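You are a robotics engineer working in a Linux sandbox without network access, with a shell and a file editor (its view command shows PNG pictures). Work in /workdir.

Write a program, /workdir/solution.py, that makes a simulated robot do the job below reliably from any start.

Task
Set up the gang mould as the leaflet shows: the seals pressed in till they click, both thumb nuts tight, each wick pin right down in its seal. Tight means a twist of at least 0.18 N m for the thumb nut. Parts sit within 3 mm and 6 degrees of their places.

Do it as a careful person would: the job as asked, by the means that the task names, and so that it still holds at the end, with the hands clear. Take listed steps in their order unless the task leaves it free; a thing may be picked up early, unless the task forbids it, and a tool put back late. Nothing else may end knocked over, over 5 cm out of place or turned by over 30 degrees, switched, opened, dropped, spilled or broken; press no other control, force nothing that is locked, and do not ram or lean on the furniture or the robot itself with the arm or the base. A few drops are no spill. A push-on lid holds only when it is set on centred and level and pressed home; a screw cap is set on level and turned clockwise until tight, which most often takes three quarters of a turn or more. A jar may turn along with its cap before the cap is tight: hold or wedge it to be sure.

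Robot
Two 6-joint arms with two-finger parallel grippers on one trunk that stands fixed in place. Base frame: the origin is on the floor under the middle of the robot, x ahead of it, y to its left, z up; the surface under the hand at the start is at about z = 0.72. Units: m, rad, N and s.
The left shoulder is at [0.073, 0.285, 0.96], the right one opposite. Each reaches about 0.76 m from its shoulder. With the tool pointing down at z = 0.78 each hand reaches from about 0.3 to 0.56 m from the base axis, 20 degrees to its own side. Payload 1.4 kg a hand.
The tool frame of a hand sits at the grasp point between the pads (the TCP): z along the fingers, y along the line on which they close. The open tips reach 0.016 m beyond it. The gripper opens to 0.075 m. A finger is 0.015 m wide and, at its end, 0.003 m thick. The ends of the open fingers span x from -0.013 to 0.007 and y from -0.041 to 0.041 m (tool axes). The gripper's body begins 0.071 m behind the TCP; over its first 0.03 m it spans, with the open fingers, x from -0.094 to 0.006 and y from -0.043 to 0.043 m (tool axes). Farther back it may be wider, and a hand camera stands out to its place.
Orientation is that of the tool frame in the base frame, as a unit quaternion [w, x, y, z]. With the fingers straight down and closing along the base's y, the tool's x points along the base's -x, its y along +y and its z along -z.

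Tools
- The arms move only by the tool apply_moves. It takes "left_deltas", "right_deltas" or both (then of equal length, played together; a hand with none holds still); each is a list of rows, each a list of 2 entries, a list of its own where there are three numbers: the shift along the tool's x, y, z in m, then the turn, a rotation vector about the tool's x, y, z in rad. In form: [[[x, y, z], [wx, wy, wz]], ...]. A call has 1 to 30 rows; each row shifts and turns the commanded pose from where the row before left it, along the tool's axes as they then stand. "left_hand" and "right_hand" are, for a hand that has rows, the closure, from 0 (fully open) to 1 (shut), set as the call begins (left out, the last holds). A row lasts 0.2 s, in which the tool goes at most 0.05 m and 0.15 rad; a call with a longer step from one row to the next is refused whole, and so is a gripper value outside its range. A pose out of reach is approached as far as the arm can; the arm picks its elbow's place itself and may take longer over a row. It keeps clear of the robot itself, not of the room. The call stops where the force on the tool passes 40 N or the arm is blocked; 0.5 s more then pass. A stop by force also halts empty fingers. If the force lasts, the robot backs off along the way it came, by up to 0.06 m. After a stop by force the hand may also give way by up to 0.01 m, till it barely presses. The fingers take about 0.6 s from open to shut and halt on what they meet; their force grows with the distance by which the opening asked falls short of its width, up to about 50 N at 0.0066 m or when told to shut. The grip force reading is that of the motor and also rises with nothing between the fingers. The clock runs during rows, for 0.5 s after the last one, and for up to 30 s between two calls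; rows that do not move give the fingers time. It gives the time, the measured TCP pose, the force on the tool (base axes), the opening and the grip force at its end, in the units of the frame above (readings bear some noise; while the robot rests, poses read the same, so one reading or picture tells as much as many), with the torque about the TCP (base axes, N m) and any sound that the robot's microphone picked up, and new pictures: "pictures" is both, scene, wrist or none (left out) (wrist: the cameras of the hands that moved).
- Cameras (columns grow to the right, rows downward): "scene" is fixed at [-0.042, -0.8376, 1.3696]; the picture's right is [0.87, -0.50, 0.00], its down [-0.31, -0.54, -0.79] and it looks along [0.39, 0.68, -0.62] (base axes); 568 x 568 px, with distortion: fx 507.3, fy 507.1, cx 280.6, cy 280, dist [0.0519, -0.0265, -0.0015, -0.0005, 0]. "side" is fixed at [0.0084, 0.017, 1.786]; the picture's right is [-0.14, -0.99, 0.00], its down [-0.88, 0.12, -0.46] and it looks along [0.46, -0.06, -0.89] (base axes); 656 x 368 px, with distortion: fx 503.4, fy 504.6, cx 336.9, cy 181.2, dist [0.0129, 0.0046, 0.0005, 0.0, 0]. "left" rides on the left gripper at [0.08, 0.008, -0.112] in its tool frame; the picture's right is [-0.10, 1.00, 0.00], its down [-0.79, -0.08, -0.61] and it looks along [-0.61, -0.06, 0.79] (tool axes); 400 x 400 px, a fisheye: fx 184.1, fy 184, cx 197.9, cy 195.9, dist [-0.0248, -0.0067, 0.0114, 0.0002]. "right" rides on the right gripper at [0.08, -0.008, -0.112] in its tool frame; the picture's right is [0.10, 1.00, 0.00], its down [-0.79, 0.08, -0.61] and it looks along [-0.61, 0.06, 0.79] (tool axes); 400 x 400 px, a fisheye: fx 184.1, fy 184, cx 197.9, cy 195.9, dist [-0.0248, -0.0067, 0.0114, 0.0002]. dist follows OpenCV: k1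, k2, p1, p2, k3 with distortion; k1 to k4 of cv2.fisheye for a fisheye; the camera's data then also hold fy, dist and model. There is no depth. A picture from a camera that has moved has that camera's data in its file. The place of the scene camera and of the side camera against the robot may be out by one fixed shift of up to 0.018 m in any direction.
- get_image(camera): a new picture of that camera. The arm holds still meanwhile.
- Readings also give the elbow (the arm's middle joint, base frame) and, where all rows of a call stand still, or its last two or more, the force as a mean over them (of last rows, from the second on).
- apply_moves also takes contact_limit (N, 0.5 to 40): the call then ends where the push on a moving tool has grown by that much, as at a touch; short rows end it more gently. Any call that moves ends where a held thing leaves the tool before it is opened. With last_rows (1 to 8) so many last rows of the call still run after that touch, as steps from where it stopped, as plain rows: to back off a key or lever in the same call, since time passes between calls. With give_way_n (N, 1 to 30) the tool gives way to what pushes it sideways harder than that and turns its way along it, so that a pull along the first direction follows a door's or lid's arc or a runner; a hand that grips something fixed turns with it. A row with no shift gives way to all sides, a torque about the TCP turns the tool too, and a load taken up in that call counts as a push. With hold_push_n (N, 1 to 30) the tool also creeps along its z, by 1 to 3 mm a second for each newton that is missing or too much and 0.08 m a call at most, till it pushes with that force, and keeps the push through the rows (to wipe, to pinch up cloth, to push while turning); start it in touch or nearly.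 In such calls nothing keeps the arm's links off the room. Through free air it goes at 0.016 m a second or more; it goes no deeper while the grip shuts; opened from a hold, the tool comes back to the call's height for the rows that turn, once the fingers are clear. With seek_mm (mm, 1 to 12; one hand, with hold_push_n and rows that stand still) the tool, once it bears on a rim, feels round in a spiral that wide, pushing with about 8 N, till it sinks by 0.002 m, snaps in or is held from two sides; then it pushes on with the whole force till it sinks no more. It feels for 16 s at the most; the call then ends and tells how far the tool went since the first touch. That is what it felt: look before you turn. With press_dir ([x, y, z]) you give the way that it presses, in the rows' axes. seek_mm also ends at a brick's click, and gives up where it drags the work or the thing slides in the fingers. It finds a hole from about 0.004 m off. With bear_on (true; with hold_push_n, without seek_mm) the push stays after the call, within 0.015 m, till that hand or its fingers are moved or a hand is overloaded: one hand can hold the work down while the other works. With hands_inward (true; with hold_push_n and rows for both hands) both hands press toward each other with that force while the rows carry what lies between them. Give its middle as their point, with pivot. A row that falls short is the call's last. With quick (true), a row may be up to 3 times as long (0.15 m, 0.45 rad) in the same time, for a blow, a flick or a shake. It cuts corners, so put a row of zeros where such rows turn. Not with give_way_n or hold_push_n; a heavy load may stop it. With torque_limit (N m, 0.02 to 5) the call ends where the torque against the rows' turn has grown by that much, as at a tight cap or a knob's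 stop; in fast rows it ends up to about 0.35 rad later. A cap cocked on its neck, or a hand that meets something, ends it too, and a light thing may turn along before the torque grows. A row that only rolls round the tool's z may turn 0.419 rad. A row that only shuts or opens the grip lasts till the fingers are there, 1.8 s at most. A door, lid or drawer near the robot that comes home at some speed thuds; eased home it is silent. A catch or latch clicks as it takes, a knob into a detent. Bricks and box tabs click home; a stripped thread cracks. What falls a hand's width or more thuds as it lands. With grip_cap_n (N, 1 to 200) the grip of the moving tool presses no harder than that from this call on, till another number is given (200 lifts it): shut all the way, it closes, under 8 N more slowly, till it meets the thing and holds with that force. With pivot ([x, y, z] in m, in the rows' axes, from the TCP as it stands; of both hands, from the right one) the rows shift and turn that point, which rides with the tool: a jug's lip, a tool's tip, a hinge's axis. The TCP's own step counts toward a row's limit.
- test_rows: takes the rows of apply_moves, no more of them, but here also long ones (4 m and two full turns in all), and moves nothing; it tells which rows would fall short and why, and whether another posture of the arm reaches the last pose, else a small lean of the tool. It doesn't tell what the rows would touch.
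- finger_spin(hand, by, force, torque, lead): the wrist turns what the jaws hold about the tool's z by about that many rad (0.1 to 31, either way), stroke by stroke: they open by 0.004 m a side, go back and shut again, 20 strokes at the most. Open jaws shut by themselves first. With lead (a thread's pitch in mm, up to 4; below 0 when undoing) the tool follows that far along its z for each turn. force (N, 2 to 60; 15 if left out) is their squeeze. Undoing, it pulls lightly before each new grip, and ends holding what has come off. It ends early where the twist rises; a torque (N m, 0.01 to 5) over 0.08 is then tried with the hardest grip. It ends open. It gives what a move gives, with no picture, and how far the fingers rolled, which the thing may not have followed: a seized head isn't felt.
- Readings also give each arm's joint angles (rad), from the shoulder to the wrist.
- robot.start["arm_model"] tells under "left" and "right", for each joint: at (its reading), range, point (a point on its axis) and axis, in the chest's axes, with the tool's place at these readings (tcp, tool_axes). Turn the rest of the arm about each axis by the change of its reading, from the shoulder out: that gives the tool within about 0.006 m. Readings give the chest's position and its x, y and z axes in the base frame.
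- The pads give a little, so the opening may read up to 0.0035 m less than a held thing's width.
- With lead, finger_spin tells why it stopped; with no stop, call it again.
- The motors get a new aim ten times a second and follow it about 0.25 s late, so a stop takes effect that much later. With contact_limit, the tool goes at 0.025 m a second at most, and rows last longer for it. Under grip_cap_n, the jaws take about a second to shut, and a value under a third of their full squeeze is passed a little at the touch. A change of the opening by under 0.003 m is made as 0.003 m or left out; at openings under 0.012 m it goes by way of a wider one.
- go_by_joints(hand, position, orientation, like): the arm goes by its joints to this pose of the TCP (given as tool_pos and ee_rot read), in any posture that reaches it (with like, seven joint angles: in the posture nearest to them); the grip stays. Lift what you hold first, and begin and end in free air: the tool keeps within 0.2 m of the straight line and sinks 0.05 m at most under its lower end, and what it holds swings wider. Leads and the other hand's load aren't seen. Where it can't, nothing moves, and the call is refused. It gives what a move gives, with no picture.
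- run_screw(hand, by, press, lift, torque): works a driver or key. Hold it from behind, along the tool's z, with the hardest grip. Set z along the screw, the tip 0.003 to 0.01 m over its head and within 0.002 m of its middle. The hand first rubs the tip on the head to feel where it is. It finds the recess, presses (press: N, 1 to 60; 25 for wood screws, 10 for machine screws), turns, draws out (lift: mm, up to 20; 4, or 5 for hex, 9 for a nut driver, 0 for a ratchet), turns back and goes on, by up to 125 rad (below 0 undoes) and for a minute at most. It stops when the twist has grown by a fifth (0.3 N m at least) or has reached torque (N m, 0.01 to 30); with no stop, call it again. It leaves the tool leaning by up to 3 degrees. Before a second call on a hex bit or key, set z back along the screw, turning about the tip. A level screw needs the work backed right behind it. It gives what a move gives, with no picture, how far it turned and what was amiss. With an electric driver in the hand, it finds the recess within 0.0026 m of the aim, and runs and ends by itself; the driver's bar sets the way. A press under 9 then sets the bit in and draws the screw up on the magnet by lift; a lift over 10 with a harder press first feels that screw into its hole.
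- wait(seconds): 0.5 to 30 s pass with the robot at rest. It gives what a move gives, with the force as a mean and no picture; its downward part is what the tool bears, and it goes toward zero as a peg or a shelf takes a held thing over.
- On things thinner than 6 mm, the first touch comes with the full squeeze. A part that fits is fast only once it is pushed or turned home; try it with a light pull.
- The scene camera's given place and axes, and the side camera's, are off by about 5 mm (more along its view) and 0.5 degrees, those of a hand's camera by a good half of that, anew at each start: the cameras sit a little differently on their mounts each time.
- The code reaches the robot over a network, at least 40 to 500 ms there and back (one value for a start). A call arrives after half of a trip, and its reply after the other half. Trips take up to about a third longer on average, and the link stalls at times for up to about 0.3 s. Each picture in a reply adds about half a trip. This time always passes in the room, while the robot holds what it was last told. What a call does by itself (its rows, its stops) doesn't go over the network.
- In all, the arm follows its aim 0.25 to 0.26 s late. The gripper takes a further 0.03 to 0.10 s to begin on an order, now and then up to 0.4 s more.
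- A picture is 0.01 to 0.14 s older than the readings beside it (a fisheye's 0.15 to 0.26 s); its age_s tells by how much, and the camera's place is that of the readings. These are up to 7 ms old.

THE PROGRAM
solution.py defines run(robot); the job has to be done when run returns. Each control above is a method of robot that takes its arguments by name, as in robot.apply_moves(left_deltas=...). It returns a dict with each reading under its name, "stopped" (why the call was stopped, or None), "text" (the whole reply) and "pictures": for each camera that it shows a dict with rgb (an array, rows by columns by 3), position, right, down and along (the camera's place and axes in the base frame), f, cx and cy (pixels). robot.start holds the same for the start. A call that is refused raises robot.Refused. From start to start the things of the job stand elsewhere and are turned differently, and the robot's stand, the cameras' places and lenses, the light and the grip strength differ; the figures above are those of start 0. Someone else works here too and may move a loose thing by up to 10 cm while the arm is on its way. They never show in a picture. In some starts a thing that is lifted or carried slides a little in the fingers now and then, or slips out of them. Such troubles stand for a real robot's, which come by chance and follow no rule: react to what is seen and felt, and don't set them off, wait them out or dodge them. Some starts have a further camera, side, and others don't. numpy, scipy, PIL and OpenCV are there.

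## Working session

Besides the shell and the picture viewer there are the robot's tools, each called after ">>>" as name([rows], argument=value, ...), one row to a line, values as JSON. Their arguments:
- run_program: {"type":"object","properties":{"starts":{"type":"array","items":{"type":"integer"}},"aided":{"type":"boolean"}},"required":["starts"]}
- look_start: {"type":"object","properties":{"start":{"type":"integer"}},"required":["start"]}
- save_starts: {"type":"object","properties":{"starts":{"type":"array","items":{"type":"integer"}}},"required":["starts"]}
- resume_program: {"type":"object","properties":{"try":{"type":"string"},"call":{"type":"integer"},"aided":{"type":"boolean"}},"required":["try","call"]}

Start 0 reads:
clock: 0.0
left_tool_pos: [0.2735, 0.0124, 0.9718]
left_ee_rot: [0.002, 0.002, 1.0, -0.001]
left_wrist_force: [-0.9, -0.3, 0.1]
left_moment: [0.0, 0.01, 0.0]
left_gripper_width: 0.0751
left_grasp_force: 0.0
left_joint angles: [0.843, 0.443, 0.0, 1.312, 1.381, 1.573, 0.838]
left_elbow: [0.149, 0.201, 1.1989]
right_tool_pos: [0.3045, -0.3072, 0.9714]
right_ee_rot: [0.008, -0.003, 1.0, 0.003]
right_wrist_force: [-0.5, 0.4, 0.3]
right_moment: [0.03, -0.02, -0.02]
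right_gripper_width: 0.0751
right_grasp_force: 0.0
right_joint angles: [-0.026, 0.049, 0.0, 1.808, 1.269, 1.566, -0.033]
right_elbow: [0.093, -0.3011, 1.2239]
chest position: [0.0001, -0.0001, 0.9601]
chest axes: [[1.0, -0.0002, 0.0], [0.0002, 1.0, 0.0], [0.0, 0.0, 1.0]]
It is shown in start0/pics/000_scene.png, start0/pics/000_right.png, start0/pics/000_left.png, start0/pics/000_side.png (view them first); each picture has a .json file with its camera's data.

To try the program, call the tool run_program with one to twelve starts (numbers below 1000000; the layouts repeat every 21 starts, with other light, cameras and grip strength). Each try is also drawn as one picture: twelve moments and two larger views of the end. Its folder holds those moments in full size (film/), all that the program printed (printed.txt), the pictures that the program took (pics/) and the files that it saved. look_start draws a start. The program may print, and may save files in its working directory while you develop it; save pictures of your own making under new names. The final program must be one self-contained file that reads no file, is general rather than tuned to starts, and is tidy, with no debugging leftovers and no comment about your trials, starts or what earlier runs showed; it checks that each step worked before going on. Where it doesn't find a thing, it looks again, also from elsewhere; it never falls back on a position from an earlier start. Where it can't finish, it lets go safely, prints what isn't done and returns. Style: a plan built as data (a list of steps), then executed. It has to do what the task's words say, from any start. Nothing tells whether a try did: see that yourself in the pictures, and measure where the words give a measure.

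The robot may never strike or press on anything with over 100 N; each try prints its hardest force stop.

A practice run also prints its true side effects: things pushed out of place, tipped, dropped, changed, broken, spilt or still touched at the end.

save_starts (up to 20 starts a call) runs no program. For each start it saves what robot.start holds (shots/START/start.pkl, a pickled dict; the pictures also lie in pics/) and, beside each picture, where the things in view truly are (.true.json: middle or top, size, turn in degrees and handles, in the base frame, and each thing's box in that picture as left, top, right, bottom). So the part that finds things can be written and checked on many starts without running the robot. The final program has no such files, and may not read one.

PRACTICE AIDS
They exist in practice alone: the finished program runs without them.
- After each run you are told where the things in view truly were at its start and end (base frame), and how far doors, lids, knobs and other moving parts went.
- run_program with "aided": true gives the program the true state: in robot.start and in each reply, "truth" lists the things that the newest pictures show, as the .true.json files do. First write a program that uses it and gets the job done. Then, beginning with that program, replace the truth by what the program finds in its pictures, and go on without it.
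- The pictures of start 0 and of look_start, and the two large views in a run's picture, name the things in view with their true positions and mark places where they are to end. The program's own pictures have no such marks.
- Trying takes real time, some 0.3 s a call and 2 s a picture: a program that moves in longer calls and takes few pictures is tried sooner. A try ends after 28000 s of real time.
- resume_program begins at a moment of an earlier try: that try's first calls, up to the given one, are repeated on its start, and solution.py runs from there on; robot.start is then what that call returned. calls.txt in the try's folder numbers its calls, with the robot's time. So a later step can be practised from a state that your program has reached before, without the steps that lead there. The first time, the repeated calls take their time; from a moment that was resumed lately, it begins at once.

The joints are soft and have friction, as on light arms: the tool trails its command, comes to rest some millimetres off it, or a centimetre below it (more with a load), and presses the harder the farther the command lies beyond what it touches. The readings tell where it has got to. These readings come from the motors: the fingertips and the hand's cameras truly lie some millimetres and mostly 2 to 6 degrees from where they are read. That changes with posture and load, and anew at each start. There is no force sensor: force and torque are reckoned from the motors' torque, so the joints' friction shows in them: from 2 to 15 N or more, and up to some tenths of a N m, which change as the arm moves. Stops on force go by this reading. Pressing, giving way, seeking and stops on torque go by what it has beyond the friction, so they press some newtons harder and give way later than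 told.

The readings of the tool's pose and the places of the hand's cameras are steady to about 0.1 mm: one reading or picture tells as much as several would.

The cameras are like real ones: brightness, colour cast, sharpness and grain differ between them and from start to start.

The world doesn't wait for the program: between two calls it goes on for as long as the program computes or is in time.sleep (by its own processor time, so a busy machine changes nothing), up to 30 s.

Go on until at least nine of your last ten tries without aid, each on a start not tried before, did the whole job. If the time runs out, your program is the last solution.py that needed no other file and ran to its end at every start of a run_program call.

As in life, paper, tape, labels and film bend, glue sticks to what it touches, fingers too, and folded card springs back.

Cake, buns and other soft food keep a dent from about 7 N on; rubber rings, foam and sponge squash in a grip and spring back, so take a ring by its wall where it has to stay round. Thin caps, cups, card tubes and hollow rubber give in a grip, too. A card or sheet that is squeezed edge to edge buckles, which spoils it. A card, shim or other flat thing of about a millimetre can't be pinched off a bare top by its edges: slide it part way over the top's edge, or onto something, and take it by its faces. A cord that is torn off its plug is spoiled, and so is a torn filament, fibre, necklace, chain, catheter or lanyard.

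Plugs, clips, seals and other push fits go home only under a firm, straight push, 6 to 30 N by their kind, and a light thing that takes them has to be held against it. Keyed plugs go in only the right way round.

```bash
cd /workdir; ls -laR . | head -60; for f in start0/pics/*.json; do echo $f; cat $f; echo; done; nproc; free -g; python3 -V; pip list 2>/dev/null
```

```text
.:
total 16
drwxr-xr-x  4 agent agent 4096 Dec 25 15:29 .
drwxr-xr-x 22 root  root  4096 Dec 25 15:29 ..
drwxr-xr-x  2 agent agent 4096 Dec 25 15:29 pics
drwxr-xr-x  3 agent agent 4096 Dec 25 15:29 start0

./pics:
total 8
drwxr-xr-x 2 agent agent 4096 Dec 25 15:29 .
drwxr-xr-x 4 agent agent 4096 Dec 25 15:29 ..

./start0:
total 12
drwxr-xr-x 3 agent agent 4096 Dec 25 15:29 .
drwxr-xr-x 4 agent agent 4096 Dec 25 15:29 ..
drwxr-xr-x 2 agent agent 4096 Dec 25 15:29 pics

./start0/pics:
total 1240
drwxr-xr-x 2 agent agent   4096 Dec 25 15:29 .
drwxr-xr-x 3 agent agent   4096 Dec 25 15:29 ..
-rw-r--r-- 1 agent agent    275 Jan  1  1970 000_left.json
-rw-r--r-- 1 agent agent 208765 Jan  1  1970 000_left.png
-rw-r--r-- 1 agent agent    274 Jan  1  1970 000_right.json
-rw-r--r-- 1 agent agent 218382 Jan  1  1970 000_right.png
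-rw-r--r-- 1 agent agent    279 Jan  1  1970 000_scene.json
-rw-r--r-- 1 agent agent 478508 Jan  1  1970 000_scene.png
-rw-r--r-- 1 agent agent    269 Jan  1  1970 000_side.json
-rw-r--r-- 1 agent agent 332815 Jan  1  1970 000_side.png
start0/pics/000_left.json
{"position": [0.1934, 0.0199, 1.0833], "right": [0.1019, 0.9948, -0.0011], "down": [0.7829, -0.0794, 0.617], "along": [0.6137, -0.0637, -0.787], "f": 184.1, "cx": 197.9, "cy": 195.9, "fy": 184.0, "dist": [-0.0248, -0.0067, 0.0114, 0.0002], "model": "fisheye", "age_s": 0.247}
start0/pics/000_right.json
{"position": [0.2228, -0.3153, 1.0807], "right": [-0.1029, 0.9946, 0.0034], "down": [0.7764, 0.0782, 0.6254], "along": [0.6218, 0.0671, -0.7803], "f": 184.1, "cx": 197.9, "cy": 195.9, "fy": 184.0, "dist": [-0.0248, -0.0067, 0.0114, 0.0002], "model": "fisheye", "age_s": 0.2}
start0/pics/000_scene.json
{"position": [-0.042, -0.8376, 1.3696], "right": [0.8673, -0.4978, 0.0], "down": [-0.3072, -0.5353, -0.7868], "along": [0.3917, 0.6824, -0.6172], "f": 507.3, "cx": 280.6, "cy": 280.0, "fy": 507.1, "dist": [0.0519, -0.0265, -0.0015, -0.0005, 0], "model": "radial", "age_s": 0.044}
start0/pics/000_side.json
{"position": [0.0084, 0.017, 1.786], "right": [-0.1393, -0.9902, 0.0], "down": [-0.8795, 0.1237, -0.4595], "along": [0.4551, -0.064, -0.8882], "f": 503.4, "cx": 336.9, "cy": 181.2, "fy": 504.6, "dist": [0.0129, 0.0046, 0.0005, 0.0, 0], "model": "radial", "age_s": 0.05}
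2
               total        used        free      shared  buff/cache   available
Mem:               3           0           3           0           0           3
Swap:              0           0           0
Python 3.13.15
```

View /workdir/start0/pics/000_scene.png

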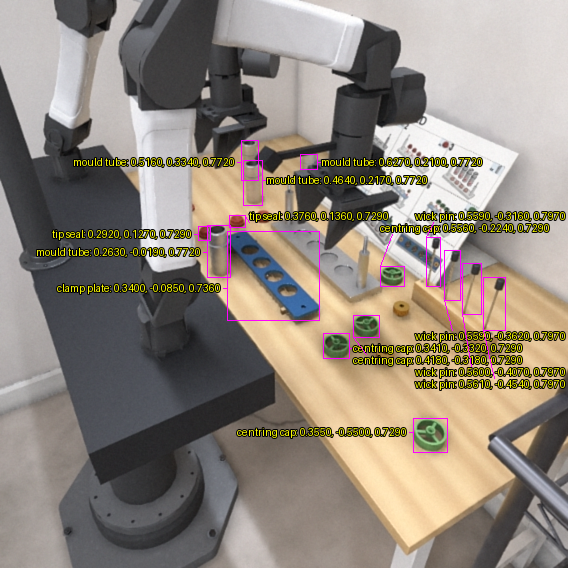

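View /workdir/start0/pics/000_right.png

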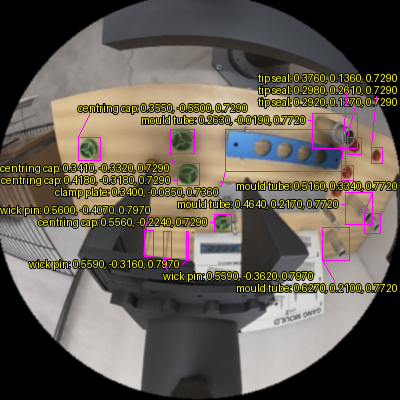

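View /workdir/start0/pics/000_left.png

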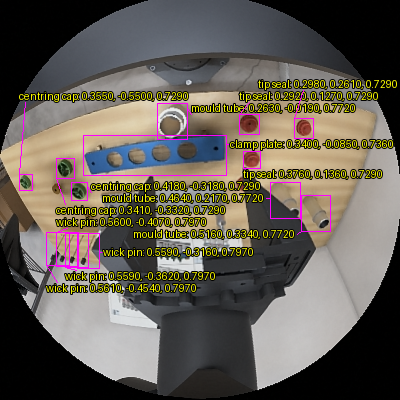

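View /workdir/start0/pics/000_side.png

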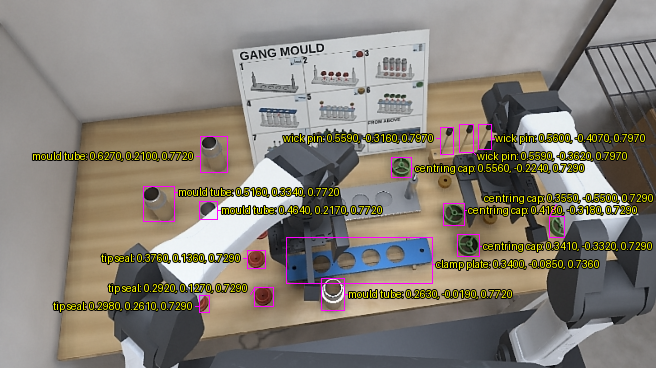

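>>> save_starts(starts=[0,1,2,3,4,5,6,7,8,9,10,11,12,13,14,15,16,17,18,19])

```text
shots/0: start.pkl, pics/000_scene.true.json, pics/000_right.true.json, pics/000_left.true.json, pics/000_side.true.json
shots/1: start.pkl, pics/000_scene.true.json, pics/000_right.true.json, pics/000_left.true.json, pics/000_side.true.json
shots/2: start.pkl, pics/000_scene.true.json, pics/000_right.true.json, pics/000_left.true.json, pics/000_side.true.json
shots/3: start.pkl, pics/000_scene.true.json, pics/000_right.true.json, pics/000_left.true.json, pics/000_side.true.json
shots/4: start.pkl, pics/000_scene.true.json, pics/000_right.true.json, pics/000_left.true.json, pics/000_side.true.json
shots/5: start.pkl, pics/000_scene.true.json, pics/000_right.true.json, pics/000_left.true.json, pics/000_side.true.json
shots/6: start.pkl, pics/000_scene.true.json, pics/000_right.true.json, pics/000_left.true.json, pics/000_side.true.json
shots/7: start.pkl, pics/000_scene.true.json, pics/000_right.true.json, pics/000_left.true.json, pics/000_side.true.json
shots/8: start.pkl, pics/000_scene.true.json, pics/000_right.true.json, pics/000_left.true.json, pics/000_side.true.json
shots/9: start.pkl, pics/000_scene.true.json, pics/000_right.true.json, pics/000_left.true.json, pics/000_side.true.json
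shots/10: start.pkl, pics/000_scene.true.json, pics/000_right.true.json, pics/000_left.true.json, pics/000_side.true.json
shots/11: start.pkl, pics/000_scene.true.json, pics/000_right.true.json, pics/000_left.true.json, pics/000_side.true.json
shots/12: start.pkl, pics/000_scene.true.json, pics/000_right.true.json, pics/000_left.true.json, pics/000_side.true.json
shots/13: start.pkl, pics/000_scene.true.json, pics/000_right.true.json, pics/000_left.true.json, pics/000_side.true.json
shots/14: start.pkl, pics/000_scene.true.json, pics/000_right.true.json, pics/000_left.true.json, pics/000_side.true.json
shots/15: start.pkl, pics/000_scene.true.json, pics/000_right.true.json, pics/000_left.true.json, pics/000_side.true.json
shots/16: start.pkl, pics/000_scene.true.json, pics/000_right.true.json, pics/000_left.true.json, pics/000_side.true.json
shots/17: start.pkl, pics/000_scene.true.json, pics/000_right.true.json, pics/000_left.true.json, pics/000_side.true.json
shots/18: start.pkl, pics/000_scene.true.json, pics/000_right.true.json, pics/000_left.true.json, pics/000_side.true.json
shots/19: start.pkl, pics/000_scene.true.json, pics/000_right.true.json, pics/000_left.true.json, pics/000_side.true.json
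```

>>> save_starts(starts=[20,21,22,23,24,25,26,27,28,29,30,31,32,33,34,35,36,37,38,39])

```text
shots/20: start.pkl, pics/000_scene.true.json, pics/000_right.true.json, pics/000_left.true.json, pics/000_side.true.json
shots/21: start.pkl, pics/000_scene.true.json, pics/000_right.true.json, pics/000_left.true.json, pics/000_side.true.json
shots/22: start.pkl, pics/000_scene.true.json, pics/000_right.true.json, pics/000_left.true.json, pics/000_side.true.json
shots/23: start.pkl, pics/000_scene.true.json, pics/000_right.true.json, pics/000_left.true.json, pics/000_side.true.json
shots/24: start.pkl, pics/000_scene.true.json, pics/000_right.true.json, pics/000_left.true.json, pics/000_side.true.json
shots/25: start.pkl, pics/000_scene.true.json, pics/000_right.true.json, pics/000_left.true.json, pics/000_side.true.json
shots/26: start.pkl, pics/000_scene.true.json, pics/000_right.true.json, pics/000_left.true.json, pics/000_side.true.json
shots/27: start.pkl, pics/000_scene.true.json, pics/000_right.true.json, pics/000_left.true.json, pics/000_side.true.json
shots/28: start.pkl, pics/000_scene.true.json, pics/000_right.true.json, pics/000_left.true.json, pics/000_side.true.json
shots/29: start.pkl, pics/000_scene.true.json, pics/000_right.true.json, pics/000_left.true.json, pics/000_side.true.json
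shots/30: start.pkl, pics/000_scene.true.json, pics/000_right.true.json, pics/000_left.true.json, pics/000_side.true.json
shots/31: start.pkl, pics/000_scene.true.json, pics/000_right.true.json, pics/000_left.true.json, pics/000_side.true.json
shots/32: start.pkl, pics/000_scene.true.json, pics/000_right.true.json, pics/000_left.true.json, pics/000_side.true.json
shots/33: start.pkl, pics/000_scene.true.json, pics/000_right.true.json, pics/000_left.true.json, pics/000_side.true.json
shots/34: start.pkl, pics/000_scene.true.json, pics/000_right.true.json, pics/000_left.true.json, pics/000_side.true.json
shots/35: start.pkl, pics/000_scene.true.json, pics/000_right.true.json, pics/000_left.true.json, pics/000_side.true.json
shots/36: start.pkl, pics/000_scene.true.json, pics/000_right.true.json, pics/000_left.true.json, pics/000_side.true.json
shots/37: start.pkl, pics/000_scene.true.json, pics/000_right.true.json, pics/000_left.true.json, pics/000_side.true.json
shots/38: start.pkl, pics/000_scene.true.json, pics/000_right.true.json, pics/000_left.true.json, pics/000_side.true.json
shots/39: start.pkl, pics/000_scene.true.json, pics/000_right.true.json, pics/000_left.true.json, pics/000_side.true.json
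```

```bash
cd /workdir; ls -R shots/0; cat shots/0/pics/000_side.true.json; echo; python3 -c "
import pickle
d=pickle.load(open('shots/0/start.pkl','rb'))
for k,v in d.items():
    if k=='pictures':
        for c,p in v.items(): print(c,{a:(b if a!='rgb' else b.shape) for a,b in p.items()})
    else: print(k,repr(v))
"; python3 -c "import cv2,scipy,numpy,PIL;print(cv2.__version__,scipy.__version__,numpy.__version__,PIL.__version__)"; python3 -c "import matplotlib" ; python3 -c "import torch"; python3 -c "import sklearn"; which gcc
```

```text
shots/0:
pics
start.pkl

shots/0/pics:
000_left.json
000_left.png
000_left.true.json
000_right.json
000_right.png
000_right.true.json
000_scene.json
000_scene.png
000_scene.true.json
000_side.json
000_side.png
000_side.true.json
{"time_s": 0.0, "things": [{"name": "mould tube", "centre": [0.263, -0.019, 0.772], "size": [0.046, 0.046, 0.104], "yaw": -95.0, "tilt": 0, "foot_top_z": [0.72, 0.824], "box": [321, 278, 344, 310]}, {"name": "centring cap", "centre": [0.556, -0.224, 0.729], "size": [0.046, 0.046, 0.019], "yaw": -9.0, "tilt": 0, "foot_top_z": [0.72, 0.739], "box": [391, 157, 411, 177]}, {"name": "wick pin", "centre": [0.559, -0.316, 0.797], "size": [0.013, 0.013, 0.146], "yaw": -90.0, "tilt": 1, "foot_top_z": [0.724, 0.87], "box": [440, 127, 453, 154]}, {"name": "mould tube", "centre": [0.464, 0.217, 0.772], "size": [0.046, 0.046, 0.104], "yaw": 19.0, "tilt": 0, "foot_top_z": [0.72, 0.824], "box": [199, 201, 217, 219]}, {"name": "centring cap", "centre": [0.341, -0.332, 0.729], "size": [0.046, 0.046, 0.019], "yaw": 80.0, "tilt": 0, "foot_top_z": [0.72, 0.739], "box": [457, 234, 479, 256]}, {"name": "wick pin", "centre": [0.559, -0.362, 0.797], "size": [0.013, 0.013, 0.146], "yaw": -90.0, "tilt": 1, "foot_top_z": [0.724, 0.87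], "box": [459, 124, 473, 152]}, {"name": "mould tube", "centre": [0.627, 0.21, 0.772], "size": [0.046, 0.046, 0.104], "yaw": 52.0, "tilt": 0, "foot_top_z": [0.72, 0.824], "box": [200, 136, 227, 172]}, {"name": "centring cap", "centre": [0.418, -0.318, 0.729], "size": [0.046, 0.046, 0.019], "yaw": -104.0, "tilt": 0, "foot_top_z": [0.72, 0.739], "box": [443, 203, 464, 225]}, {"name": "wick pin", "centre": [0.56, -0.407, 0.797], "size": [0.013, 0.013, 0.146], "yaw": -90.0, "tilt": 1, "foot_top_z": [0.724, 0.87], "box": [478, 124, 491, 149]}, {"name": "mould tube", "centre": [0.516, 0.334, 0.772], "size": [0.046, 0.046, 0.104], "yaw": 174.0, "tilt": 0, "foot_top_z": [0.72, 0.824], "box": [143, 186, 174, 221]}, {"name": "centring cap", "centre": [0.355, -0.55, 0.729], "size": [0.046, 0.046, 0.019], "yaw": 24.0, "tilt": 0, "foot_top_z": [0.72, 0.739], "box": [549, 216, 564, 237]}, {"name": "wick pin", "centre": [0.561, -0.454, 0.797], "size": [0.013, 0.013, 0.146], "yaw": -90.0, "tilt": 1, "foot_top_z": [0.724, 0.87]}, {"name": "clamp plate", "centre": [0.34, -0.085, 0.736], "size": [0.316, 0.056, 0.008], "yaw": -90.0, "tilt": 0, "foot_top_z": [0.732, 0.74], "box": [286, 237, 432, 283]}, {"name": "tip seal", "centre": [0.292, 0.127, 0.729], "size": [0.038, 0.038, 0.018], "yaw": -106.0, "tilt": 0, "foot_top_z": [0.72, 0.738], "box": [254, 287, 273, 306]}, {"name": "tip seal", "centre": [0.298, 0.261, 0.729], "size": [0.038, 0.038, 0.018], "yaw": -115.0, "tilt": 0, "foot_top_z": [0.72, 0.738], "box": [199, 295, 209, 312]}, {"name": "tip seal", "centre": [0.376, 0.136, 0.729], "size": [0.038, 0.038, 0.018], "yaw": -97.0, "tilt": 0, "foot_top_z": [0.72, 0.738], "box": [247, 250, 265, 268]}]}
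stopped None
text 'clock: 0.0\nleft_tool_pos: [0.2735, 0.0124, 0.9718]\nleft_ee_rot: [0.002, 0.002, 1.0, -0.001]\nleft_wrist_force: [-0.9, -0.3, 0.1]\nleft_moment: [0.0, 0.01, 0.0]\nleft_gripper_width: 0.0751\nleft_grasp_force: 0.0\nleft_joint angles: [0.843, 0.443, 0.0, 1.312, 1.381, 1.573, 0.838]\nleft_elbow: [0.149, 0.201, 1.1989]\nright_tool_pos: [0.3045, -0.3072, 0.9714]\nright_ee_rot: [0.008, -0.003, 1.0, 0.003]\nright_wrist_force: [-0.5, 0.4, 0.3]\nright_moment: [0.03, -0.02, -0.02]\nright_gripper_width: 0.0751\nright_grasp_force: 0.0\nright_joint angles: [-0.026, 0.049, 0.0, 1.808, 1.269, 1.566, -0.033]\nright_elbow: [0.093, -0.3011, 1.2239]\nchest position: [0.0001, -0.0001, 0.9601]\nchest axes: [[1.0, -0.0002, 0.0], [0.0002, 1.0, 0.0], [0.0, 0.0, 1.0]]'
clock 0.0
left_tool_pos [0.2735, 0.0124, 0.9718]
left_ee_rot [0.002, 0.002, 1.0, -0.001]
left_wrist_force [-0.9, -0.3, 0.1]
left_moment [0.0, 0.01, 0.0]
left_gripper_width 0.0751
left_grasp_force 0.0
left_joint angles [0.843, 0.443, 0.0, 1.312, 1.381, 1.573, 0.838]
left_elbow [0.149, 0.201, 1.1989]
right_tool_pos [0.3045, -0.3072, 0.9714]
right_ee_rot [0.008, -0.003, 1.0, 0.003]
right_wrist_force [-0.5, 0.4, 0.3]
right_moment [0.03, -0.02, -0.02]
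right_gripper_width 0.0751
right_grasp_force 0.0
right_joint angles [-0.026, 0.049, 0.0, 1.808, 1.269, 1.566, -0.033]
right_elbow [0.093, -0.3011, 1.2239]
chest position [0.0001, -0.0001, 0.9601]
chest axes [[1.0, -0.0002, 0.0], [0.0002, 1.0, 0.0], [0.0, 0.0, 1.0]]
scene {'position': array([-0.042 , -0.8376,  1.3696]), 'right': array([ 0.8673, -0.4978,  0.    ]), 'down': array([-0.3072, -0.5353, -0.7868]), 'along': array([ 0.3917,  0.6824, -0.6172]), 'f': 507.3, 'cx': 280.6, 'cy': 280.0, 'fy': 507.1, 'dist': array([ 0.0519, -0.0265, -0.0015, -0.0005,  0.    ]), 'model': 'radial', 'age_s': 0.044, 'rgb': (568, 568, 3)}
right {'position': array([ 0.2228, -0.3153,  1.0807]), 'right': array([-0.1029,  0.9946,  0.0034]), 'down': array([0.7764, 0.0782, 0.6254]), 'along': array([ 0.6218,  0.0671, -0.7803]), 'f': 184.1, 'cx': 197.9, 'cy': 195.9, 'fy': 184.0, 'dist': array([-0.0248, -0.0067,  0.0114,  0.0002]), 'model': 'fisheye', 'age_s': 0.2, 'rgb': (400, 400, 3)}
left {'position': array([0.1934, 0.0199, 1.0833]), 'right': array([ 0.1019,  0.9948, -0.0011]), 'down': array([ 0.7829, -0.0794,  0.617 ]), 'along': array([ 0.6137, -0.0637, -0.787 ]), 'f': 184.1, 'cx': 197.9, 'cy': 195.9, 'fy': 184.0, 'dist': array([-0.0248, -0.0067,  0.0114,  0.0002]), 'model': 'fisheye', 'age_s': 0.247, 'rgb': (400, 400, 3)}
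side {'position': array([0.0084, 0.017 , 1.786 ]), 'right': array([-0.1393, -0.9902,  0.    ]), 'down': array([-0.8795,  0.1237, -0.4595]), 'along': array([ 0.4551, -0.064 , -0.8882]), 'f': 503.4, 'cx': 336.9, 'cy': 181.2, 'fy': 504.6, 'dist': array([0.0129, 0.0046, 0.0005, 0.    , 0.    ]), 'model': 'radial', 'age_s': 0.05, 'rgb': (368, 656, 3)}
arm_model {'left': {'at': [0.8423, 0.44244, 0.0, 1.31301, 1.38108, 1.57341, 0.83846], 'range': [[-2.58309, 3.01942], [-1.53589, 2.05949], [0.0, 0.0], [0.03491, 3.05433], [-1.53589, 1.53589], [0.03491, 3.10669], [-2.05949, 2.05949]], 'point': [[0.06, 0.3, -0.0409], [0.0733, 0.2851, 0.0], [0.0733, 0.2851, 0.0], [0.1486, 0.2007, 0.2386], [0.3162, 0.0128, 0.2525], [0.3428, -0.0169, 0.1787], [0.3167, 0.0125, 0.1432]], 'axis': [[0.0, 0.0, -1.0], [0.7461, 0.6658, 0.0], [0.0, 0.0, 0.0], [0.7461, 0.6658, 0.0], [0.7461, 0.6658, 0.0], [0.6658, -0.7461, 0.0049], [-0.0052, 0.002, 1.0]], 'slides': [False, False, False, False, False, False, False], 'tcp': [0.2734, 0.0124, 0.012], 'tool_axes': [[-1.0, 0.0038, -0.0052], [0.0038, 1.0, -0.0019], [0.0052, -0.002, -1.0]]}, 'right': {'at': [-0.02653, 0.04887, 0.0, 1.80764, 1.26955, 1.56556, -0.03264], 'range': [[-2.58309, 3.01942], [-1.53589, 2.05949], [0.0, 0.0], [0.03491, 3.05433], [-1.53589, 1.53589], [0.03491, 3.10669], [-2.05949, 2.05949]], 'point': [[0.06, -0.3, -0.0409], [0.08, -0.3005, 0.0], [0.08, -0.3005, 0.0], [0.0929, -0.3008, 0.2637], [0.3448, -0.3075, 0.2522], [0.3854, -0.3086, 0.1789], [0.3465, -0.3074, 0.1429]], 'axis': [[0.0, 0.0, 1.0], [0.0265, 0.9997, 0.0], [0.0, 0.0, 0.0], [0.0265, 0.9997, 0.0], [0.0265, 0.9997, 0.0], [-0.9995, 0.0265, -0.0157], [0.0158, 0.0048, -0.9999]], 'slides': [False, False, False, False, False, False, False], 'tcp': [0.3046, -0.307, 0.0113], 'tool_axes': [[-0.9999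, -0.0061, -0.0159], [-0.0062, 1.0, 0.0047], [0.0158, 0.0048, -0.9999]]}}
4.12.0 1.16.1 2.3.5 12.3.0Traceback (most recent call last):
  File "<string>", line 1, in <module>
    import matplotlib
ModuleNotFoundError: No module named 'matplotlib'
Traceback (most recent call last):
  File "<string>", line 1, in <module>
    import torch
ModuleNotFoundError: No module named 'torch'
Traceback (most recent call last):
  File "<string>", line 1, in <module>
    import sklearn
ModuleNotFoundError: No module named 'sklearn'
which: no gcc in (/usr/local/sbin:/usr/local/bin:/usr/sbin:/usr/bin:/sbin:/bin)
```

```bash
cd /workdir; mkdir -p tmp; python3 -c "
from PIL import Image
im=Image.open('shots/0/pics/000_side.png'); im.resize((1968,1104),Image.LANCZOS).save('tmp/a.png')
im=Image.open('shots/0/pics/000_scene.png'); im.crop((150,80,568,480)).resize((1672,1600),Image.LANCZOS).save('tmp/b.png')
"
```

```text
(no output)
```

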